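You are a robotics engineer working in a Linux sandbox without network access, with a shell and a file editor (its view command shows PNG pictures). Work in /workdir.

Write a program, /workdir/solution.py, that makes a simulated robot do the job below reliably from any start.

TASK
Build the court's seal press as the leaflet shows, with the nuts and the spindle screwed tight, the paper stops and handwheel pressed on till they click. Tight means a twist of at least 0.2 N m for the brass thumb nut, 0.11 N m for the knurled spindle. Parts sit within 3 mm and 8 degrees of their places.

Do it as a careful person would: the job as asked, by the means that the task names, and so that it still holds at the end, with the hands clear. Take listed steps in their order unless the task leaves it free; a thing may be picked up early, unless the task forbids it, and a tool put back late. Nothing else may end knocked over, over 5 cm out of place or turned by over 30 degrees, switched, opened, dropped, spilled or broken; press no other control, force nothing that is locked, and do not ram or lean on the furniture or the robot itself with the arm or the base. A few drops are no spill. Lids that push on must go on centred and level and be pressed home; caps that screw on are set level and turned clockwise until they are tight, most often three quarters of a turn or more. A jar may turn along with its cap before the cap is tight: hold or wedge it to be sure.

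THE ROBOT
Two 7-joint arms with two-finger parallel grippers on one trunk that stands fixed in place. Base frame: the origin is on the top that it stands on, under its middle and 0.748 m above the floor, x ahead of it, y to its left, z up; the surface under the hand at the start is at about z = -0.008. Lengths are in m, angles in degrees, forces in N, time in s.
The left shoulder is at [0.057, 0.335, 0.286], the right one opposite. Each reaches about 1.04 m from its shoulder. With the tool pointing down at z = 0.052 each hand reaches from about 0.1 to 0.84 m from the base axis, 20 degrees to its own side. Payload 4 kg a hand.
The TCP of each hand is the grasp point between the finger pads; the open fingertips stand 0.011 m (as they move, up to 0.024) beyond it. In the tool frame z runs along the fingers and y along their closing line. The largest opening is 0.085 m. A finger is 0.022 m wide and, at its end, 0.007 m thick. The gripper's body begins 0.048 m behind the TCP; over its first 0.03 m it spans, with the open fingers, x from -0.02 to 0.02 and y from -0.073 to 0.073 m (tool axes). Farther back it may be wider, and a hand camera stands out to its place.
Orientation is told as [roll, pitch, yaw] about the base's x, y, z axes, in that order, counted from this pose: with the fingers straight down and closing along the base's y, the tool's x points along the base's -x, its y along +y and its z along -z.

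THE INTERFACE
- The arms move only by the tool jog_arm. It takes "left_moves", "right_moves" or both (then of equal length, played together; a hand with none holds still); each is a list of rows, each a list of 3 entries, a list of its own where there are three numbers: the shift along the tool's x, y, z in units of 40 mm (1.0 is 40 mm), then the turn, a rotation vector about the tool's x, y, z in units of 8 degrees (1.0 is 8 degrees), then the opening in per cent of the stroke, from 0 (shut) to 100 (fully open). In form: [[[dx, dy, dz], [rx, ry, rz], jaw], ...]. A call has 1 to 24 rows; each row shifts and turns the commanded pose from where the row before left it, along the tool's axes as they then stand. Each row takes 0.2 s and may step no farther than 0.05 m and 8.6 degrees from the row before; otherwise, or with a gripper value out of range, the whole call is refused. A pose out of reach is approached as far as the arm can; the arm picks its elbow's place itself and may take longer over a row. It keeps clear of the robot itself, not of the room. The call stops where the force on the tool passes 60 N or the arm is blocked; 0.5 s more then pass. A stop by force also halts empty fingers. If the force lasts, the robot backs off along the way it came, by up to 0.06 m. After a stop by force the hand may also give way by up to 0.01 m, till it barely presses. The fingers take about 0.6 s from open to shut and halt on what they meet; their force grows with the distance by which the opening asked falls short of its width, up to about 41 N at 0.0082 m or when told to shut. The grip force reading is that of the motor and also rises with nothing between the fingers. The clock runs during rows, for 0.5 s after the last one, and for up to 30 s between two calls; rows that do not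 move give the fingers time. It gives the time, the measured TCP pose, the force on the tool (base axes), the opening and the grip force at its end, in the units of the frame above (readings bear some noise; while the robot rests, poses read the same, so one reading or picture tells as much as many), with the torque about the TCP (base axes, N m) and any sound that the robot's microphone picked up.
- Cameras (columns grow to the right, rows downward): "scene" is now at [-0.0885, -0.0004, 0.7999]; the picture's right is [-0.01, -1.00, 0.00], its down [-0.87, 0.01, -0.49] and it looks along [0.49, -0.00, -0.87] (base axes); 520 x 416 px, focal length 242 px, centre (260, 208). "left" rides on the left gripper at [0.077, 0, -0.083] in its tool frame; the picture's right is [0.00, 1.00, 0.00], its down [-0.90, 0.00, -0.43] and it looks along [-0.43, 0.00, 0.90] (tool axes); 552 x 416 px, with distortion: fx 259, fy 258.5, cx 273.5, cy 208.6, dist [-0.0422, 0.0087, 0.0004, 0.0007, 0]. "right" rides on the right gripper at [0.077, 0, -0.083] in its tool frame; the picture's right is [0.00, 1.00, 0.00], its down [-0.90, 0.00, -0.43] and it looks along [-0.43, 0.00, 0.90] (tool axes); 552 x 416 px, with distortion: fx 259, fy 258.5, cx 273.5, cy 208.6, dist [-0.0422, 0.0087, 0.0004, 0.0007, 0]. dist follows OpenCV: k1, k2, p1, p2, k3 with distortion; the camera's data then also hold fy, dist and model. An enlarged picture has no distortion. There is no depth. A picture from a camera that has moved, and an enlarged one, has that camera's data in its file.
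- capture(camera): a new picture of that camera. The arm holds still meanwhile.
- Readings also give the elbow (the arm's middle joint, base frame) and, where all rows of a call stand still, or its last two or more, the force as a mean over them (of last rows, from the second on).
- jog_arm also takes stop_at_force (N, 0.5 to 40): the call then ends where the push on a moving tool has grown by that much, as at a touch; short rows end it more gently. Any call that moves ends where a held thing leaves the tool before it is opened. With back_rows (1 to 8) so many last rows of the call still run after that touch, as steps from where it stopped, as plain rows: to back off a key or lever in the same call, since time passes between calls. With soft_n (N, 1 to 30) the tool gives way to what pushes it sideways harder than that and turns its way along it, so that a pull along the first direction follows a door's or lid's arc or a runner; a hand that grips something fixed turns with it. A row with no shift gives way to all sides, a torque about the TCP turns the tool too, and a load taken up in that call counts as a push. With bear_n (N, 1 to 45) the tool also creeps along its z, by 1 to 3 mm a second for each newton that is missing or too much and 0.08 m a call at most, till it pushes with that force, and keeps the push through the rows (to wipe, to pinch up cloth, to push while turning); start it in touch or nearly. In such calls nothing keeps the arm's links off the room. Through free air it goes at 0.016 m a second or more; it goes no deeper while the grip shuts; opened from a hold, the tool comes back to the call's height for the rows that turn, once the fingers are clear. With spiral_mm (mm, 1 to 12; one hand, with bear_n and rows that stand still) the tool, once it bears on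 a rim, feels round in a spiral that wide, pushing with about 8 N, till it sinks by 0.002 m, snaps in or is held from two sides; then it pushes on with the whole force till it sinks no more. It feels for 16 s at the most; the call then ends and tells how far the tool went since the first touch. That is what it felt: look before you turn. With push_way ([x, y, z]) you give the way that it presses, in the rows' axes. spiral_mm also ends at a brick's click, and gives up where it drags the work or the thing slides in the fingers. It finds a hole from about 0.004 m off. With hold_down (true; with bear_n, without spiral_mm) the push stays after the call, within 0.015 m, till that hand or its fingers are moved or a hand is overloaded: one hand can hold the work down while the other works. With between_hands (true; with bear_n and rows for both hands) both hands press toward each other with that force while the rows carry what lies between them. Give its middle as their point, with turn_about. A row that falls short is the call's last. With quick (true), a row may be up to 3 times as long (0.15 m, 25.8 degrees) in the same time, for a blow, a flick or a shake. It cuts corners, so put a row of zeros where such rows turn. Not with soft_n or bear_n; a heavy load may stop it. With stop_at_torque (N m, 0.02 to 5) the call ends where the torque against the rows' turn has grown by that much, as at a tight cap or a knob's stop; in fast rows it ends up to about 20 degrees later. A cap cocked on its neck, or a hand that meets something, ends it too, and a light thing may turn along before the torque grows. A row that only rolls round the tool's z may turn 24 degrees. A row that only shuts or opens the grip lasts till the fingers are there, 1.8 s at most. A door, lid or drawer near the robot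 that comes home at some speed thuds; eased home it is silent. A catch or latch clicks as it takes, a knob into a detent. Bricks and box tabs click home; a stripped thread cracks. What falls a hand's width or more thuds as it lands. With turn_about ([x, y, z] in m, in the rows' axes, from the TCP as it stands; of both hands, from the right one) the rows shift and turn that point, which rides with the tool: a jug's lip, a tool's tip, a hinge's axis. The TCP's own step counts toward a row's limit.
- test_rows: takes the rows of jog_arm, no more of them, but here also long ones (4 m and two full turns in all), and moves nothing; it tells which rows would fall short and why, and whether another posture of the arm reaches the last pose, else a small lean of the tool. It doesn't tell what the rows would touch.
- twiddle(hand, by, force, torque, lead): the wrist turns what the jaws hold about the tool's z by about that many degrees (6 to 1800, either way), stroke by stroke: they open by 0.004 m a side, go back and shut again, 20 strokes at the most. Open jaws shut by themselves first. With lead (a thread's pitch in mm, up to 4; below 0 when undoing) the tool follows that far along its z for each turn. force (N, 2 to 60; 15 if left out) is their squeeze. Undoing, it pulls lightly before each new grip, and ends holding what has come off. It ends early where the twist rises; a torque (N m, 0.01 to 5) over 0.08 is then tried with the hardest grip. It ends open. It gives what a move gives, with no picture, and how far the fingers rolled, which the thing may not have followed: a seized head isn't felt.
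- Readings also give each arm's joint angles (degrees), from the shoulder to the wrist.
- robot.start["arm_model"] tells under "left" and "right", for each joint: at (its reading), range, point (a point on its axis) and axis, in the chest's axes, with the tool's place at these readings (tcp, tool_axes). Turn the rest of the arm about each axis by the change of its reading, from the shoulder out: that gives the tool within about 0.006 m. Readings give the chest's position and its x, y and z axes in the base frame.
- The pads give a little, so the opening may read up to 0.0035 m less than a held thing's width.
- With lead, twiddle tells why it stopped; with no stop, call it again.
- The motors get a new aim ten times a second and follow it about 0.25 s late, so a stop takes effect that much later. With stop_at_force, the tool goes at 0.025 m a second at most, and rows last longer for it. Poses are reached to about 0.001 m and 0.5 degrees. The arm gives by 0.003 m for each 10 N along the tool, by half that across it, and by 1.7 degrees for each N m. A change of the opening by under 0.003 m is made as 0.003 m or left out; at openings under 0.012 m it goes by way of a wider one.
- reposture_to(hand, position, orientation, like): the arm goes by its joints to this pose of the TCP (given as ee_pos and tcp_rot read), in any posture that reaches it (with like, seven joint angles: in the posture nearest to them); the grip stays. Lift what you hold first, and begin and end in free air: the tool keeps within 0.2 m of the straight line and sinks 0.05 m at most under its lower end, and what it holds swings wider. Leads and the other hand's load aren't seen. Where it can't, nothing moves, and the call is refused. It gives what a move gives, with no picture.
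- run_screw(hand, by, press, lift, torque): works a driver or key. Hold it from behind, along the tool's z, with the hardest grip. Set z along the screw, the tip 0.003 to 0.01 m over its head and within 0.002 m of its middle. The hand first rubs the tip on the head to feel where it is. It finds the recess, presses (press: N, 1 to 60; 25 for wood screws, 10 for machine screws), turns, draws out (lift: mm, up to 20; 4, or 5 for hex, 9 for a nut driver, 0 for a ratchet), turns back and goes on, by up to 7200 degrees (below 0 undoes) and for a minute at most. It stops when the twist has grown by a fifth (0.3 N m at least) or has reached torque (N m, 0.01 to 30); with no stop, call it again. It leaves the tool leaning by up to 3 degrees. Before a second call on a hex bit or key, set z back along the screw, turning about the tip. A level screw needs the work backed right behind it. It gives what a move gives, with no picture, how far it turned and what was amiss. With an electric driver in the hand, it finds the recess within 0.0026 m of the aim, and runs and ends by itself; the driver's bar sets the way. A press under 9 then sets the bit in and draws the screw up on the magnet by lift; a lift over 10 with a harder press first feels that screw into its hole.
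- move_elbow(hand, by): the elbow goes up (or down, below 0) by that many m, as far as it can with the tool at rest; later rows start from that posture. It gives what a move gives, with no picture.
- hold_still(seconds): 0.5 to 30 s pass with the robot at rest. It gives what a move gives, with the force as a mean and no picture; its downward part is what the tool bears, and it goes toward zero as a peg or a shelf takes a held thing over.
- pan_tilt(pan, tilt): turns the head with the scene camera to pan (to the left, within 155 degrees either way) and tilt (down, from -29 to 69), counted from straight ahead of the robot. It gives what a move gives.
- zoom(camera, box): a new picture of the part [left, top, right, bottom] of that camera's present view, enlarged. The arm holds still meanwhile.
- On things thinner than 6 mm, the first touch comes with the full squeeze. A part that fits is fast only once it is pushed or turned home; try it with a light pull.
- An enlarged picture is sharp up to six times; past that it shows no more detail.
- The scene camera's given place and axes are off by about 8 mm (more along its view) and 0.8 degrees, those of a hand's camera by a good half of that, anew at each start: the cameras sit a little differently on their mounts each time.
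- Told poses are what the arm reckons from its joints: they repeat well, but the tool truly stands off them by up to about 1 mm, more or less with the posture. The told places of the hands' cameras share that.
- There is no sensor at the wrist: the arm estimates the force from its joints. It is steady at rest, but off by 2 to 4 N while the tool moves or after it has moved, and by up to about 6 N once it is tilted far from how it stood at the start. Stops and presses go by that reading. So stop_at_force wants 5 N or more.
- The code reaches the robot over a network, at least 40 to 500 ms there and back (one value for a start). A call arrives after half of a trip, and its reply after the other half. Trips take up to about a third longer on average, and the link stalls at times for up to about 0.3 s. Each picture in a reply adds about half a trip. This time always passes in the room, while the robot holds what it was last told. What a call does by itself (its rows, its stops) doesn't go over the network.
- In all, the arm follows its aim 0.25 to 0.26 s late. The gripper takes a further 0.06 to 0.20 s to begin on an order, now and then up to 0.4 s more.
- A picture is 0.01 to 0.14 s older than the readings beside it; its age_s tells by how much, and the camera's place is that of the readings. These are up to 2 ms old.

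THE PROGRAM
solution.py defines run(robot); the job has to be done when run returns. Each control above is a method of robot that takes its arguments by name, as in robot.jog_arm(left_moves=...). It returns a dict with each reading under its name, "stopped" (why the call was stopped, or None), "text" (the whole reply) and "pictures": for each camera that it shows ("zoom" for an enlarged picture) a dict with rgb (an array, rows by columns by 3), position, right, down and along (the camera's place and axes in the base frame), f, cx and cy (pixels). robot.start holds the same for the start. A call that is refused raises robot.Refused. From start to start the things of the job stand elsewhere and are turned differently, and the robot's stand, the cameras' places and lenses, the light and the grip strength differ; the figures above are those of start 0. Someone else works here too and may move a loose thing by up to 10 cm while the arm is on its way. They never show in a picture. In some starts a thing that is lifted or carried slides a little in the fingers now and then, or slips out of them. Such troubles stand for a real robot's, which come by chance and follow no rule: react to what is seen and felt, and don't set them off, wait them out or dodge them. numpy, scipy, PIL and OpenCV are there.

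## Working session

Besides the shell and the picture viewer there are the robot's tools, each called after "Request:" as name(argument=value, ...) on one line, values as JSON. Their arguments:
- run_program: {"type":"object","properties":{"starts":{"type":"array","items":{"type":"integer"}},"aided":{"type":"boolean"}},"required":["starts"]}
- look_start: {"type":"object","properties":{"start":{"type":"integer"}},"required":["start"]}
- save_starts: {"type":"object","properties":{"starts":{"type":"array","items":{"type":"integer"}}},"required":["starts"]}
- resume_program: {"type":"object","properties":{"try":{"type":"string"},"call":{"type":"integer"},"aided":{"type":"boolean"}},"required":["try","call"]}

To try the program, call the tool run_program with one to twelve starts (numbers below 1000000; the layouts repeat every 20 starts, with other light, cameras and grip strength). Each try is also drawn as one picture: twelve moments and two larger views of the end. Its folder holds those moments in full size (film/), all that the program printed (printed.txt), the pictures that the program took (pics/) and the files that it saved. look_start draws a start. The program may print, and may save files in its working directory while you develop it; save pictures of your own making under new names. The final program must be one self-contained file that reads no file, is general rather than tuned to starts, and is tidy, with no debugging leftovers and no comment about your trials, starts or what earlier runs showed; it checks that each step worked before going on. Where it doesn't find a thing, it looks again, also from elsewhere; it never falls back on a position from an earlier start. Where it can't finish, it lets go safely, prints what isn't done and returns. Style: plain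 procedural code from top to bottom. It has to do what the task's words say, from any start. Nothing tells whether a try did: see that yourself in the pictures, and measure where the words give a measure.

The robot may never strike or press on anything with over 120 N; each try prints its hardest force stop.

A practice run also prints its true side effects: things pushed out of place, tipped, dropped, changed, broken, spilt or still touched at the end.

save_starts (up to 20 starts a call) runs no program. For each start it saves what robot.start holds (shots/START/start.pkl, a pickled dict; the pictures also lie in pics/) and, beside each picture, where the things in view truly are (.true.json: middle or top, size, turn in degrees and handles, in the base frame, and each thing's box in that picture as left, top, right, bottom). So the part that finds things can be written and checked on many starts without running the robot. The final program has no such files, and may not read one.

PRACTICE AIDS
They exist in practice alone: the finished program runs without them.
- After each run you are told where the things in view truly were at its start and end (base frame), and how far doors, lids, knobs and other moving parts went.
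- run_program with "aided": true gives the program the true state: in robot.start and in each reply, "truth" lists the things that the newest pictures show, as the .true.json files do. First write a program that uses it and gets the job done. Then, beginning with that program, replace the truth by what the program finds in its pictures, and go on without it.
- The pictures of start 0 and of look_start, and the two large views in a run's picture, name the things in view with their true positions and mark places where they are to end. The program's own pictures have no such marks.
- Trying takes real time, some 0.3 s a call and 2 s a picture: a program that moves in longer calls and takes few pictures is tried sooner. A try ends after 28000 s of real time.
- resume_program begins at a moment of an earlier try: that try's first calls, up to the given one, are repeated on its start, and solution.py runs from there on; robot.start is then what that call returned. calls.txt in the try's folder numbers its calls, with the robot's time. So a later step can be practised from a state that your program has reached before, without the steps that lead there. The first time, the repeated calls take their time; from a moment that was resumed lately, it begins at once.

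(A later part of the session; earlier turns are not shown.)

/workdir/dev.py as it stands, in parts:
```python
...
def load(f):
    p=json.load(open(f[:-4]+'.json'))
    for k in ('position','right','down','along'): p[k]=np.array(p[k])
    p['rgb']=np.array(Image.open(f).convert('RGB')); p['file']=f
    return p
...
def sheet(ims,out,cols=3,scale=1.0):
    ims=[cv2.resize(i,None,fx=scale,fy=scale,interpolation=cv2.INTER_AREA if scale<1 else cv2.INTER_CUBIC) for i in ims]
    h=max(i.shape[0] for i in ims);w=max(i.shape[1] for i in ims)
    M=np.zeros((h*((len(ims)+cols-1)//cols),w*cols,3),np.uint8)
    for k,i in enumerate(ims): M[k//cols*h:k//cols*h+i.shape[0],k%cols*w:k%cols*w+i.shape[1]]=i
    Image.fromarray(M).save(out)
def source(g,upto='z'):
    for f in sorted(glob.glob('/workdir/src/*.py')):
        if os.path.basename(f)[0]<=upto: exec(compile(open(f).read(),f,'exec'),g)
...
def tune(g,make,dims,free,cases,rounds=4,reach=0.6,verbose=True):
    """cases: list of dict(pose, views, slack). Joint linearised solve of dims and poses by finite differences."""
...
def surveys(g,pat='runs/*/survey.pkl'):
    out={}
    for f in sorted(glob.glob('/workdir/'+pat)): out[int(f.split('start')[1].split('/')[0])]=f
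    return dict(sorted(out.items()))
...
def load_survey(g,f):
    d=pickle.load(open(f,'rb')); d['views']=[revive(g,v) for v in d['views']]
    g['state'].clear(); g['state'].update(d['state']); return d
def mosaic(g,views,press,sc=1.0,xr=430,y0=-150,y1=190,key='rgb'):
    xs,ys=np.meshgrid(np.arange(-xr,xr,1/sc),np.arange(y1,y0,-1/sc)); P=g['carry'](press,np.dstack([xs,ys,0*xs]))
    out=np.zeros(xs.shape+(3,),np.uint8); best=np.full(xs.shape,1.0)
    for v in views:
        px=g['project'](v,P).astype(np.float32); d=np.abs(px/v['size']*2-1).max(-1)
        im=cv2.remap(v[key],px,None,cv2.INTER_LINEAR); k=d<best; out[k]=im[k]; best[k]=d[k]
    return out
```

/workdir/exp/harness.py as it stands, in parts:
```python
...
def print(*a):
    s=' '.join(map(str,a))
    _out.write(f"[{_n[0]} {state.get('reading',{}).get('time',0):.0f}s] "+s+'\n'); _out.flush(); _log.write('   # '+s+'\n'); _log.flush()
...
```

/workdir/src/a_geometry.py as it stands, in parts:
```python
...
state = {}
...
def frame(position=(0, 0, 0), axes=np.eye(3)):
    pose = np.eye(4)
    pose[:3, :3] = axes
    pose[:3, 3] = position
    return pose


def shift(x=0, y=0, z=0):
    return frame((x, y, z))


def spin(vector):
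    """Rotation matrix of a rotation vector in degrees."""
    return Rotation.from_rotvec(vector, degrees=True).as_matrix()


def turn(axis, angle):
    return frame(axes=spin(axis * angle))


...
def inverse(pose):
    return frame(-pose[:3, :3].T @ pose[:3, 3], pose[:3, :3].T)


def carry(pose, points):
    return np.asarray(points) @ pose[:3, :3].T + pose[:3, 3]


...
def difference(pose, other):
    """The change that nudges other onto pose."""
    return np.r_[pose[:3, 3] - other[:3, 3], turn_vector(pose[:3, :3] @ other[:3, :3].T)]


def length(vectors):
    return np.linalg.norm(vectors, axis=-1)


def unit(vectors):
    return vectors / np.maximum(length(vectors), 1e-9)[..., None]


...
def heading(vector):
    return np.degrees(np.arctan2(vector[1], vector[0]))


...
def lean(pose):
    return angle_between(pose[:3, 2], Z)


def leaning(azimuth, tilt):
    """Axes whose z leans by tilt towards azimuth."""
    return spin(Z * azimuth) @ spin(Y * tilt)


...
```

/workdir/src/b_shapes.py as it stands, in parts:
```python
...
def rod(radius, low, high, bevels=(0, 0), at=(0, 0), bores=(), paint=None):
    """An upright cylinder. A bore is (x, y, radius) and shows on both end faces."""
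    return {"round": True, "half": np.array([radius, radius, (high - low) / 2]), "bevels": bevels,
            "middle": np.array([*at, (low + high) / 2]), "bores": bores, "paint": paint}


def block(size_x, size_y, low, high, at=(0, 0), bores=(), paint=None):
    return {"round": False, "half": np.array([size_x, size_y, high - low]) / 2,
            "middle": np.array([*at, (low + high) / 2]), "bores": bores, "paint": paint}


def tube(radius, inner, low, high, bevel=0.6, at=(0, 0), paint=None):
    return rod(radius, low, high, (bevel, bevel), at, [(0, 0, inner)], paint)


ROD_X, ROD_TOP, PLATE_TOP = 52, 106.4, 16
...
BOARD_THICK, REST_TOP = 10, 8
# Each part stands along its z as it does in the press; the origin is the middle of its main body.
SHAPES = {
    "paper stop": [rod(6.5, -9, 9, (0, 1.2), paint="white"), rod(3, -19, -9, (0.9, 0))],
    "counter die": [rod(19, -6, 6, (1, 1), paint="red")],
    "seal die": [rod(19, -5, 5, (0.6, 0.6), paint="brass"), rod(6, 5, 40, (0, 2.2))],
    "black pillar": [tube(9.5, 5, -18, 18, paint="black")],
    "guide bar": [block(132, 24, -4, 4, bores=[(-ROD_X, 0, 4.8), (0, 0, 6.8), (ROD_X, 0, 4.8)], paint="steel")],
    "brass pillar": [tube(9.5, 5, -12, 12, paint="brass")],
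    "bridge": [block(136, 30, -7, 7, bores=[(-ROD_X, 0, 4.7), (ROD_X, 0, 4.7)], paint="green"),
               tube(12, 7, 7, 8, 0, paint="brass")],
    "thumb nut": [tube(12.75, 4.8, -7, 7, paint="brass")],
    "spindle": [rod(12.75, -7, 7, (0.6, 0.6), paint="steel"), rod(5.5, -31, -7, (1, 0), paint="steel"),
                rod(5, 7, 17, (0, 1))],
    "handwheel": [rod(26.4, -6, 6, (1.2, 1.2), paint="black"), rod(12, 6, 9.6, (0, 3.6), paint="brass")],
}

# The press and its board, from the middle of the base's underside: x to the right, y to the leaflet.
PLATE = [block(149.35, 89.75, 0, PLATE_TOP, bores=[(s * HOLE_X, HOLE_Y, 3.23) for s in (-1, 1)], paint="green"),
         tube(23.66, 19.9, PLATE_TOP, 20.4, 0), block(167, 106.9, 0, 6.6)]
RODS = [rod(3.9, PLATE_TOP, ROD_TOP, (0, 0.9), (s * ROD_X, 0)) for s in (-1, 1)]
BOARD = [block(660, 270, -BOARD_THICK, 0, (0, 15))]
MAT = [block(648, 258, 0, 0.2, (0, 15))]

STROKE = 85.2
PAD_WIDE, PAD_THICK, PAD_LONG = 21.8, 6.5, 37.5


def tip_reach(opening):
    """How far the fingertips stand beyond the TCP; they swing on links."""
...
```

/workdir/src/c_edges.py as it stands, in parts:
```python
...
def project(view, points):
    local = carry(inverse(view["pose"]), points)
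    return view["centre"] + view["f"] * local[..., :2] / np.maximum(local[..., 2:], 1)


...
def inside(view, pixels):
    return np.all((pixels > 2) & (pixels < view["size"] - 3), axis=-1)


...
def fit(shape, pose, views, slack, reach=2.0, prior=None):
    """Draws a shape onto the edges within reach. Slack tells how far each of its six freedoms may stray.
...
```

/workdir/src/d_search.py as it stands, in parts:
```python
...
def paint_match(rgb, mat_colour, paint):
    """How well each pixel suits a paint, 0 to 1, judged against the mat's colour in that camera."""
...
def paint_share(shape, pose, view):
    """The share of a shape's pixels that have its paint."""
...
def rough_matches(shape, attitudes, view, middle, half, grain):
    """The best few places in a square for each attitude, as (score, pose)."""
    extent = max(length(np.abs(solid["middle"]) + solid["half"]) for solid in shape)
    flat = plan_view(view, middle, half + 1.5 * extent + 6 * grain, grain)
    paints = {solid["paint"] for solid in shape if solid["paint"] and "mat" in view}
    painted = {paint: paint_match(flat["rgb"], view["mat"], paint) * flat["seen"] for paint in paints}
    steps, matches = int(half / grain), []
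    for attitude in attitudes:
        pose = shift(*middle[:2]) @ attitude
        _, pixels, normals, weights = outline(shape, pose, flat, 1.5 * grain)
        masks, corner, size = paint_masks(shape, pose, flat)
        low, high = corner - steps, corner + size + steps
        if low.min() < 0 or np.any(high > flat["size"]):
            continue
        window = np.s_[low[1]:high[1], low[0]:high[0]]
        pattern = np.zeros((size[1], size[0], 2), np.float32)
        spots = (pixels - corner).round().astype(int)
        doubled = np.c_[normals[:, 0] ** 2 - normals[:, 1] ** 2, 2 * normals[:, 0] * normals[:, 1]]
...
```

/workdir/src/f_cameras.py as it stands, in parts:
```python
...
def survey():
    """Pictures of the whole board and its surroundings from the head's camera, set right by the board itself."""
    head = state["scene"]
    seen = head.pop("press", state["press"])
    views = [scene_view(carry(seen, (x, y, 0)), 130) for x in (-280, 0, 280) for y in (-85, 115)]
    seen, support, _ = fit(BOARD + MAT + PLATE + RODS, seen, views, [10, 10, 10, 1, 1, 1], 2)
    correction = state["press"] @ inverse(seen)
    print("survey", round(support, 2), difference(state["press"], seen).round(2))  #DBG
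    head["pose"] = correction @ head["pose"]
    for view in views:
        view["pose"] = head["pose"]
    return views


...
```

View /workdir/v/a.png

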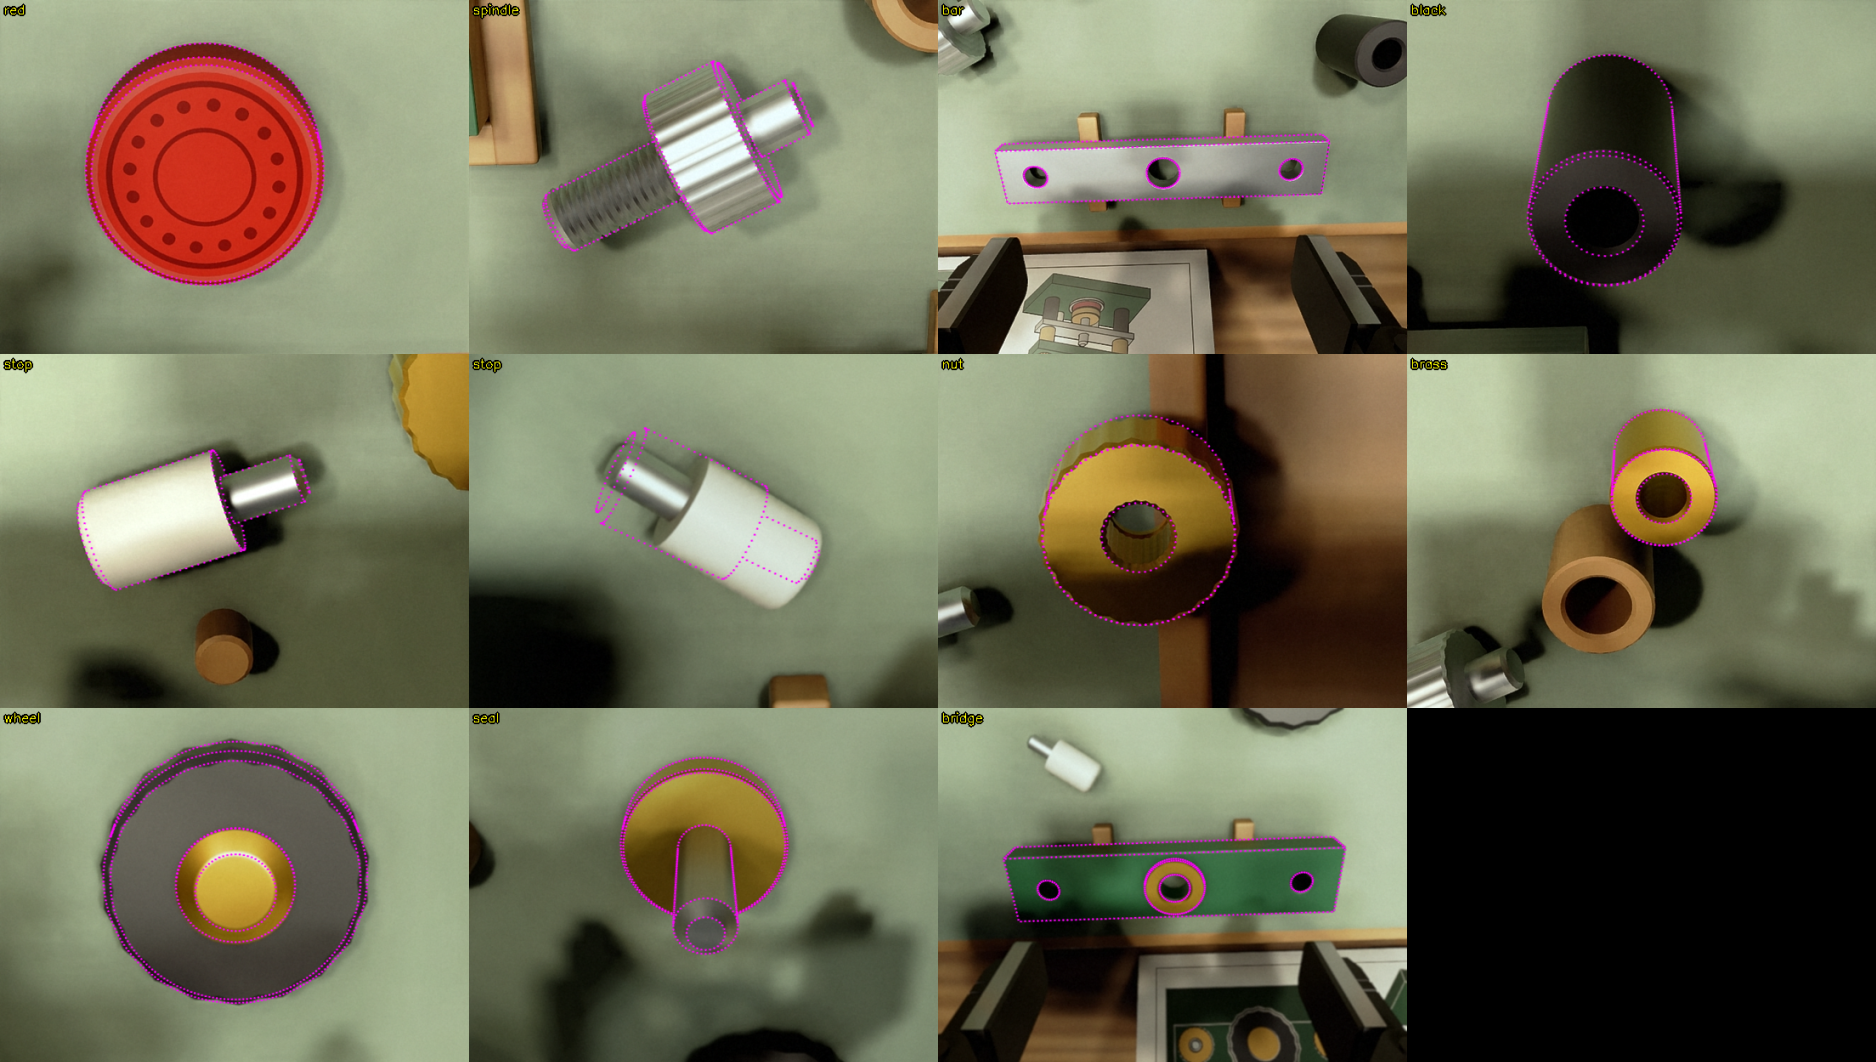

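```bash
cd /workdir && python - <<'E'
s=open('src/b_shapes.py').read()
a=s.index('SHAPES = {'); b=s.index('# The press and its board')
s=s[:a]+'''SHAPES = {
    "paper stop": [rod(6.5, -9, 9, (0, 1.1), paint="white"), rod(3, -19, -9, (0.9, 0))],
    "counter die": [rod(19, -6, 6, (1, 1), paint="red")],
    "seal die": [rod(19, -4.5, 4.5, (0.6, 0.6), paint="brass"), rod(6, 4.5, 40.5, (0, 2.5))],
    "black pillar": [tube(9.9, 5, -18, 18, paint="black")],
    "guide bar": [block(131.9, 23.7, -4, 4, bores=[(-ROD_X, 0, 4.7), (0, 0, 6.7), (ROD_X, 0, 4.7)], paint="steel")],
    "brass pillar": [tube(9.9, 5, -12, 12, paint="brass")],
    "bridge": [block(135.2, 29.3, -7, 7, bores=[(-ROD_X, 0, 4.6), (ROD_X, 0, 4.6)], paint="green"),
               tube(12.1, 6.2, 7, 8, 0, paint="brass")],
    "thumb nut": [tube(13, 5, -7, 7, paint="brass")],
    "spindle": [rod(13, -7, 7, (0.6, 0.6), paint="steel"), rod(5.5, -31, -7, (1, 0), paint="steel"),
                rod(5, 7, 17, (0, 1))],
    "handwheel": [rod(26.7, -6, 6, (1.2, 1.5), paint="black"), rod(12, 6, 10, (0, 4), paint="brass")],
}

'''+s[b:]
s=s.replace('''MAT = [block(648, 258, 0, 0.2, (0, 15))]
''','''MAT = [block(648, 258, 0, 0.2, (0, 15))]
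HOLDERS = [tube(11, 6.3, 0, 25, 0, (-150, 20)), rod(4.6, 0, 6, at=(145, 20))]
for side in (-1, 1):
    HOLDERS += [rod(3.8, 0, 7, at=(side * x, y)) for x, y in ((220, 20), (285, 20), (280, -65))]
    HOLDERS += [block(8, 42, 0, REST_TOP, (side * x, 105)) for x in (160, 220)]
    HOLDERS += [tube(9, 3.3, 0, 10, 0, (side * 221 + 1, -65))]
''')
open('src/b_shapes.py','w').write(s)
E
cat > /tmp/t.py <<'E'
from dev import *
source(globals()); G=globals()
cases=[]
for s,f in list(surveys(G).items())[:8]:
    d=load_survey(G,f); cases.append(dict(pose=state['press'],views=d['views'],slack=[10,10,10,1,1,1]))
mk=lambda d:[block(d['a'],d['b'],-10,d['t'],(0,15)),block(d['c'],d['d'],-0.1,0.1,(0,15))]+HOLDERS+PLATE+RODS
dims=dict(a=660,b=270,c=648,d=258,t=-0.1)
P0=[c['pose'] for c in cases]
tune(G,mk,dims,['a','b','c','d'],cases,4,1.5)
for c,p in zip(cases,P0): print(difference(c['pose'],p).round(2))
E
time python /tmp/t.py
cat > /tmp/p.py <<'E'
from dev import *
source(globals()); G=globals()
ims=[]
COL=dict(red=(255,0,0),green=(0,200,0),brass=(255,220,0),black=(0,80,255),steel=(120,0,120),white=(135,255,135))
for s,f in surveys(G).items():
    d=load_survey(G,f); im=mosaic(G,d['views'],state['press'],1.0); mat=state['scene']['mat']
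    o=np.zeros(im.shape)+im.mean(-1,keepdims=True)*0.25
    for p,c in COL.items(): o+=paint_match(im,mat,p)[...,None]*c
    o=o.clip(0,255).astype(np.uint8); cv2.putText(o,str(s),(5,25),0,0.9,(255,255,255),2); ims.append(o)
sheet(ims,'v/a.png',3,0.7)
E
python /tmp/p.py
```

```text
0.733 {'a': 658.3, 'b': 268.53, 'c': 644.15, 'd': 254.04}
0.734 {'a': 658.21, 'b': 268.44, 'c': 644.04, 'd': 253.93}
[-1.98 -0.04  3.42  0.04 -0.46 -0.02]
[-1.83  0.02  3.4  -0.06 -0.43 -0.01]
[-2.31  0.29  3.58 -0.06 -0.55  0.  ]
[-1.59 -0.09  3.29  0.02 -0.47 -0.01]
[-1.46 -0.22  3.27 -0.01 -0.37 -0.02]
[-1.88 -0.01  3.47 -0.06 -0.43 -0.02]
[-1.93 -0.15  3.5  -0.01 -0.38 -0.02]
[-2.   -0.04  3.4   0.02 -0.43 -0.02]
real	1m28.513s
user	2m41.830s
sys	0m1.505s
```

View /workdir/v/a.png

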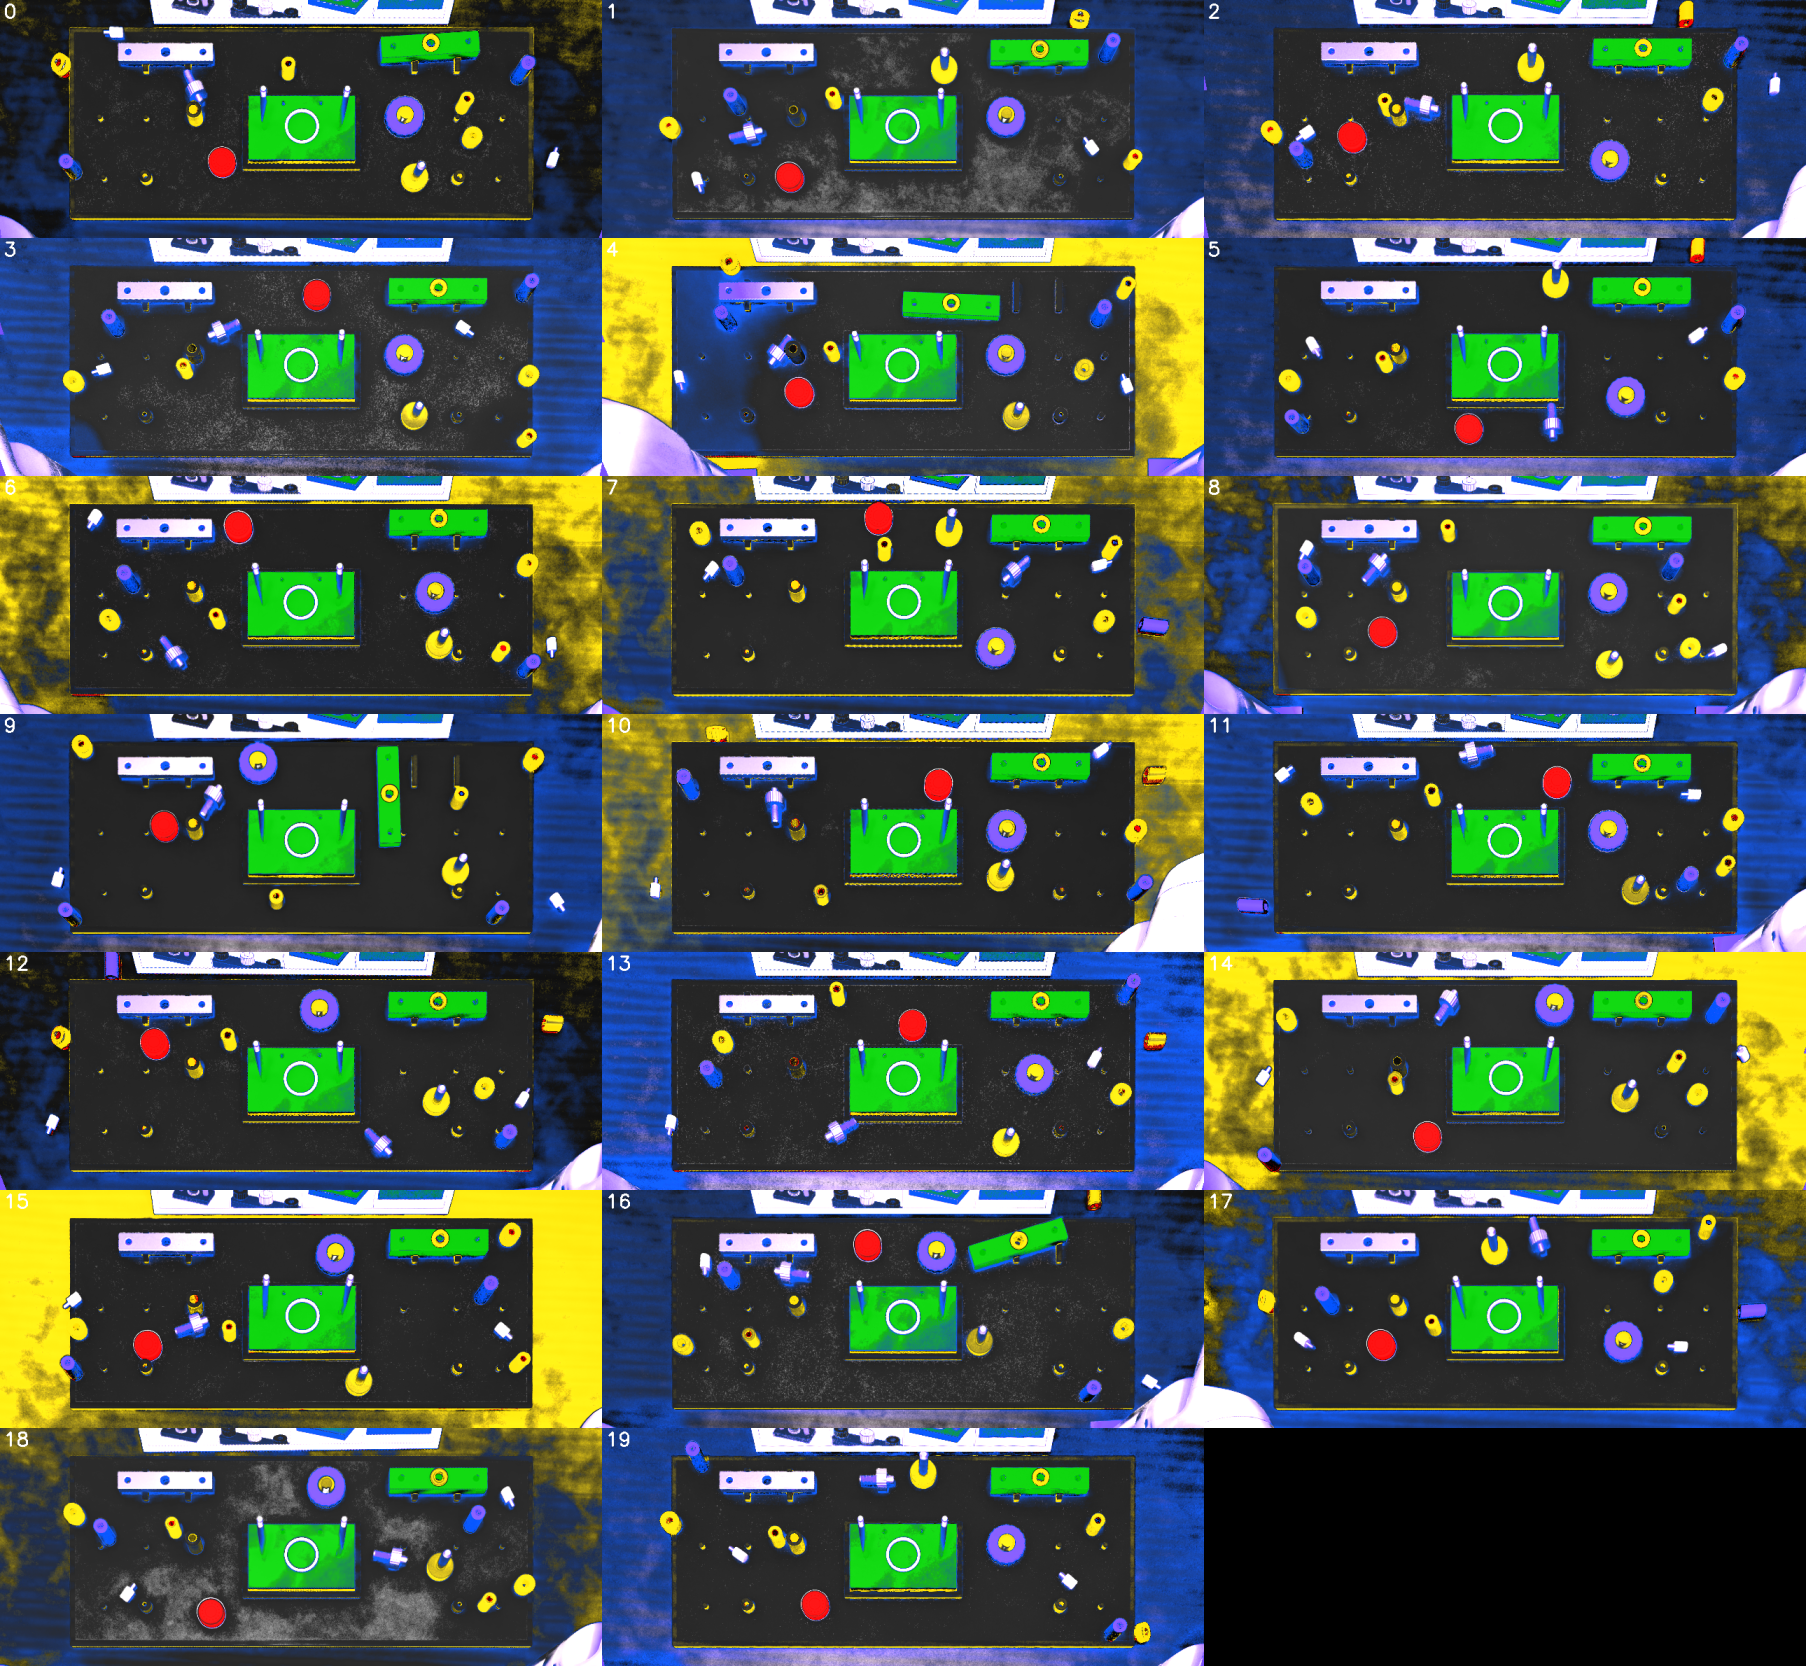

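```bash
cd /workdir && python - <<'E'
s=open('src/b_shapes.py').read()
s=s.replace('block(660, 270, -BOARD_THICK','block(658.4, 268.5, -BOARD_THICK').replace('block(648, 258, 0, 0.2','block(644, 254, 0, 0.2')
s=s.replace('''STROKE = 85.2''','''TABLE = [block(3000, 3000, -200, -BOARD_THICK)]
WALLS = [block(400, 3000, 0, 2000, (s * 820, 0)) for s in (-1, 1)] + [block(3000, 400, 0, 2000, (0, 570))]
LEAFLET = [block(480, 60, -20, 320, (0, 30))]
LEAFLET_PLACE = shift(0, 154, -BOARD_THICK) @ turn(X, -29)

STROKE = 85.2''')
s+='''def skin(shape, spacing):
    """Points all over a shape's surface."""
    points = []
    for solid in shape:
        half = solid["half"]
        grid = np.stack(np.meshgrid(*(np.linspace(-1, 1, int(2 * h / spacing) + 2) for h in half)), -1).reshape(-1, 3)
        grid = grid[np.abs(grid).max(axis=1) == 1]
        if solid["round"]:
            grid[:, :2] = unit(grid[:, :2]) * np.abs(grid[:, :2]).max(axis=1, keepdims=True)
        points.append(solid["middle"] + grid * half)
    return np.concatenate(points)


def clearance(points, things, enough=20.0):
    """Each point's distance from the nearest of the things, which are shapes with poses; below 0 inside."""
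    nearest = np.full(len(points), enough)
    for shape, pose in things:
        local = carry(inverse(pose), points)
        low, high = local.min(axis=0) - enough, local.max(axis=0) + enough
        for solid in shape:
            if np.all(solid["middle"] + solid["half"] > low) and np.all(solid["middle"] - solid["half"] < high):
                x, y, z = np.abs(local - solid["middle"]).T
                beyond = np.array([np.hypot(x, y), 0 * y, z] if solid["round"] else [x, y, z]) - solid["half"][:, None]
                outside = np.sqrt(np.sum(np.maximum(beyond, 0) ** 2, axis=0))
                nearest = np.minimum(nearest, outside + np.minimum(beyond.max(axis=0), 0))
    return nearest


'''
open('src/b_shapes.py','w').write(s)
s=open('src/f_cameras.py').read()
s=s.replace('fit(BOARD + MAT + PLATE + RODS, seen','fit(BOARD + MAT + HOLDERS + PLATE + RODS, seen')
open('src/f_cameras.py','w').write(s)
E
cat > src/g_finding.py <<'E'
# ---------------------------------------------------------------- finding the loose parts

BARS = ("guide bar", "bridge")
EITHER_WAY_UP = ("black pillar", "brass pillar", "thumb nut", "counter die")
RESTING_TILTS = {"paper stop": (90, 180), "counter die": (0,), "seal die": (0, 108), "black pillar": (0, 90),
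                 "brass pillar": (0, 90), "thumb nut": (0, 90), "spindle": (90,), "handwheel": (0,)}


def off_board(point):
    """How far a point lies beyond the board's edges, along the board's x and y."""
    return (np.abs(carry(inverse(state["press"]), point) - BOARD[0]["middle"]) - BOARD[0]["half"])[:2]


def attitudes_at(name, middle, half):
    """The ways that a part may rest in a square: on level ground, or leaning on the board's edge."""
    if name in BARS:
        return [spin(Z * yaw) for yaw in range(0, 180, 3)]
    widest = 180 if name in EITHER_WAY_UP else 360
    ways = [leaning(azimuth, tilt) for tilt in RESTING_TILTS[name] for azimuth in range(0, widest if tilt % 180 else 1, 15)]
    for axis in np.flatnonzero(np.abs(off_board(middle) - 8) < half + 12):
        across = heading(state["press"][:3, axis])
        ways += [leaning(across + swing, tilt) for swing in (-25, 0, 25, 155, 180, 205) for tilt in range(22, widest // 2 - 10, 23)]
    return ways


def grounded(name, pose, eye):
    """The pose moved along the line of sight until the part rests on something."""
    ground = [(BOARD + TABLE + (HOLDERS if name in BARS else []), state["press"])]
    points = carry(pose, skin(SHAPES[name], 4))
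    ray = (pose[:3, 3] - eye) / (pose[2, 3] - eye[2])
    rises = state["press"][2, 3] - points[:, 2].min() + np.arange(REST_TOP + 1, -BOARD_THICK - 2, -1.0)
    gaps = clearance((points + rises[:, None, None] * ray).reshape(-1, 3), ground).reshape(len(rises), -1)
    return shift(*ray * rises[np.argmax(gaps.min(axis=1) < 0.3)]) @ pose


def merit(name, pose, views, support):
    """How sure it is that the part lies there, from its edges' support and its paint."""
    return support * (0.2 + 0.8 * np.mean([paint_share(SHAPES[name], pose, view) for view in views]))


def best_view(views, point):
    return min(views, key=lambda view: np.abs(2 * project(view, point) / view["size"] - 1).max())


def sightings(name, views):
    """Likely poses of a part anywhere in the pictures, as (merit, name, pose)."""
    shape, matches = SHAPES[name], []
    half, grain = (60, 1.5) if name in BARS else (30, 1)
    for x in np.arange(0, 660, 2 * half):
        for y in np.arange(-600, 601, 2 * half):
            middle = np.array([x, y, state["press"][2, 3] + 5])
            view = best_view(views, middle)
            if np.all(np.abs(2 * project(view, middle) / view["size"] - 1) < 1.2):
                attitudes = [frame(Z * middle, axes) for axes in attitudes_at(name, middle, half)]
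                matches += rough_matches(shape, attitudes, view, middle, half, grain)
    fixed = [(PLATE + HOLDERS[:1], state["press"]), (LEAFLET, state["press"] @ LEAFLET_PLACE)]
    found, tried = [], []
    for _, pose in sorted(matches, key=lambda match: -match[0])[:400]:
        if len(found) >= 20 or sum(length(pose[:3, 3] - spot) < 12 for spot in tried) >= 3:
            continue
        tried.append(pose[:3, 3])
        view = best_view(views, pose[:3, 3])
        pose = grounded(name, pose, view["pose"][:3, 3])
        if clearance(pose[None, :3, 3], fixed)[0] > 4:
            sway = 1 if lean(pose) < 5 else 6
            pose, support, _ = fit(shape, pose, [view], [3, 3, 0.5, sway, sway, 8], 2)
            found.append((merit(name, pose, [view], support), name, grounded(name, pose, view["pose"][:3, 3])))
    return found


def overlap(name, pose, other_name, other_pose):
    depths = [clearance(carry(a, skin(SHAPES[first], 5)), [(SHAPES[second], b)]).min()
              for first, a, second, b in ((name, pose, other_name, other_pose), (other_name, other_pose, name, pose))]
    return min(depths) < -3 or length(pose[:3, 3] - other_pose[:3, 3]) < 11


def search(views):
    """Looks in the pictures for all parts whose place is unknown; the surest sightings are taken first."""
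    lost = [part for part in state["parts"] if part["pose"] is None]
    found = [sighting for name in {part["name"] for part in lost} for sighting in sightings(name, views)]
    state["found"] = found  #DBG
    for score, name, pose in sorted(found, key=lambda sighting: -sighting[0]):
        wanted = [part for part in lost if part["name"] == name and part["pose"] is None]
        known = [part for part in state["parts"] if part["pose"] is not None]
        if wanted and score > 0.15 and not any(overlap(name, pose, part["name"], part["pose"]) for part in known):
            wanted[0].update(pose=pose, merit=score)


E
python - <<'E'
s=open('/workdir/src/d_search.py').read()
s=s.replace('''    steps, matches = int(half / grain), []
''','''    steps, matches = int(half / grain), []
    if painted and cv2.blur(painted[shape[0]["paint"]], (int(9 / grain),) * 2).max() < 0.25:
        return matches
''')
open('/workdir/src/d_search.py','w').write(s)
E
cat >> dev.py <<'E'
NAMES={'white paper stop':'paper stop','red counter die':'counter die','brass seal die':'seal die','long black pillar':'black pillar','steel guide bar':'guide bar','short brass pillar':'brass pillar','green bridge':'bridge','brass thumb nut':'thumb nut','knurled spindle':'spindle','black handwheel':'handwheel'}
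MID={'paper stop':-5,'seal die':18,'spindle':-7,'handwheel':2,'bridge':.5}
ALL=['paper stop']*2+['counter die','seal die']+['black pillar']*2+['guide bar']+['brass pillar']*2+['bridge']+['thumb nut']*2+['spindle','handwheel']
def true_things(s,extra=()):
    out=[]
    th=list(extra)
    for f in glob.glob(f'/workdir/shots/{s%20}/pics/*.true.json'):
        t=json.load(open(f)); th+=t['things'] if isinstance(t,dict) else t
    for t in th:
        if t['name'] in NAMES and not any(o['name']==t['name'] and np.linalg.norm(np.subtract(o['centre'],t['centre']))<.03 for o in out): out.append(t)
    return out
def err(name,pose,truth):
    c=pose[:3,3]+MID.get(name,0)*pose[:3,2]
    e=[(c-1000*np.array(t['centre']),t) for t in truth if NAMES.get(t['name'])==name]
    return min(e,key=lambda x:np.linalg.norm(x[0])) if e else (np.full(3,999.),{'tilt':-1})
E
cat > exp/det.py <<'E'
import os,sys; os.environ['OPENBLAS_NUM_THREADS']='1'
from dev import *
import time
cv2.setNumThreads(1)
source(globals()); G=globals()
def one(a):
    s,f=a
    d=load_survey(G,f); views=d['views']
    seen,sup,_=fit(BOARD+MAT+HOLDERS+PLATE+RODS,state['press'],views,[10,10,10,1,1,1],2)
    for v in views: v['pose']=state['press']@inverse(seen)@v['pose']
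    truth=true_things(s,d['truth'])
    state['parts']=[dict(name=n,pose=None) for n in ALL]
    t=time.time(); search(views); t=time.time()-t
    line=f'{s:2d} {t:3.0f}s '
    for n in dict.fromkeys(ALL):
        for p in state['parts']:
            if p['name']==n:
                if p['pose'] is None: line+='LOST '; continue
                e,tr=err(n,p['pose'],truth); L=lean(p['pose']); dt=min(abs(L-tr['tilt']),abs(180-L-tr['tilt']) if n in EITHER_WAY_UP else 999)
                line+=f"{p['merit']*100:2.0f}"+(f"(e{length(e):.0f},t{dt:.0f})" if length(e)>2.5 or dt>8 else '')+' '
        false=[sc for sc,nm,P in state['found'] if nm==n and length(err(n,P,truth)[0])>12 and not any(p['pose'] is not None and p['merit']>=sc and overlap(nm,P,p['name'],p['pose']) for p in state['parts'])]
        line+=f"[{100*max(false+[0]):2.0f}]| "
    pickle.dump(dict(state),open(f'/tmp/state{s}.pkl','wb'))
    return line
if __name__=='__main__':
    from multiprocessing import Pool
    S=[(s,f) for s,f in surveys(G).items() if len(sys.argv)<2 or str(s) in sys.argv[1:]]
    print(list(dict.fromkeys(ALL)))
    with Pool(2) as p:
        for l in p.imap(one,S): print(l,flush=True)
E
time python exp/det.py
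```

```text
['paper stop', 'counter die', 'seal die', 'black pillar', 'guide bar', 'brass pillar', 'bridge', 'thumb nut', 'spindle', 'handwheel']
 0  84s 61(e11,t68) 52(e10,t50) [37]| 66 [12]| 62 [20]| 66 56 [24]| 61 [40]| 62 60 [ 0]| 57(e3,t0) [ 6]| 61 51(e3,t0) [ 0]| 34(e412,t4) [29]| 66 [25]| 
 1  84s 48(e9,t46) 44 [31]| 60 [10]| 54 [ 0]| 68 65 [33]| 57 [34]| 63 60 [ 0]| 56 [ 0]| 56 53(e3,t4) [ 0]| 32(e588,t0) [31]| 65 [28]| 
 2  81s 52 45(e7,t48) [42]| 60 [10]| 55 [17]| 68 60(e10,t41) [34]| 61 [24]| 53(e14,t0) 44 [ 0]| 59 [ 7]| 59 58 [ 0]| 40 [34]| 66 [24]| 
 3  75s 45 43 [31]| 63 [12]| 53 [16]| 70 64 [49]| 57 [23]| 68 63 [ 0]| 58 [ 6]| 63(e3,t16) 61 [ 0]| 35(e371,t3) [34]| 64 [39]| 
 4  85s 49(e11,t65) 39 [31]| 62 [13]| 48 [40]| 74 64 [46]| 57 [30]| 62(e1,t8) 59 [48]| 58 [ 7]| 57 54 [53]| 33(e184,t15) [32]| 67 [38]| 
 5  87s 51(e8,t69) 50 [34]| 65 [13]| 55 [18]| 68 65 [32]| 59 [35]| 61 60(e6,t50) [ 0]| 61 [ 6]| 68(e5,t25) 65(e4,t18) [ 0]| 36 [32]| 68 [29]| 
 6 101s 61(e8,t67) 53(e8,t42) [37]| 64(e8,t23) [13]| 58 [27]| 68 62 [38]| 60 [34]| 66 61 [51]| 58 [ 7]| 64 61 [51]| 38(e554,t1) [34]| 65 [27]| 
 7  84s 44 43 [39]| 71(e11,t35) [ 9]| 60 [36]| 69 62 [30]| 59 [31]| 63 62 [ 0]| 60 [ 0]| 63 62(e3,t19) [ 0]| 33 [32]| 66 [24]| 
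 8 100s 52(e8,t63) 41 [34]| 61 [ 4]| 60 [21]| 66 62 [42]| 60 [35]| 61 57 [ 0]| 62 [ 7]| 68 68(e3,t20) [ 0]| 32(e438,t3) [31]| 67 [36]| 
 9  86s 60(e11,t63) 60(e3,t0) [33]| 59(e3,t0) [10]| 55(e3,t0) [18]| 61(e3,t1) 56(e3,t0) [30]| 59(e3,t0) [33]| 59(e2,t23) 52(e3,t0) [ 0]| 65(e4,t1) [ 6]| 65(e7,t42) 59(e3,t0) [ 0]| 32(e387,t2) [30]| 61 [19]| 
10  90s 59(e12,t66) 53(e13,t68) [39]| 68 [10]| 59 [31]| 72 64 [33]| 59 [35]| 55 55(e266,t39) [45]| 60 [ 8]| 63 34(e84,t85) [29]| 35(e441,t5) [30]| 65 [23]| 
11  82s 51(e8,t45) 50(e10,t46) [30]| 70 [ 9]| 47 [18]| 76 67 [42]| 59 [26]| 62 61 [ 0]| 59 [ 0]| 59(e6,t87) 59(e3,t16) [ 0]| 46 [36]| 70 [31]| 
Still running in the background as job /tmp/bash_jobs.1000/0f12a825b9eb (pid 2900).
```

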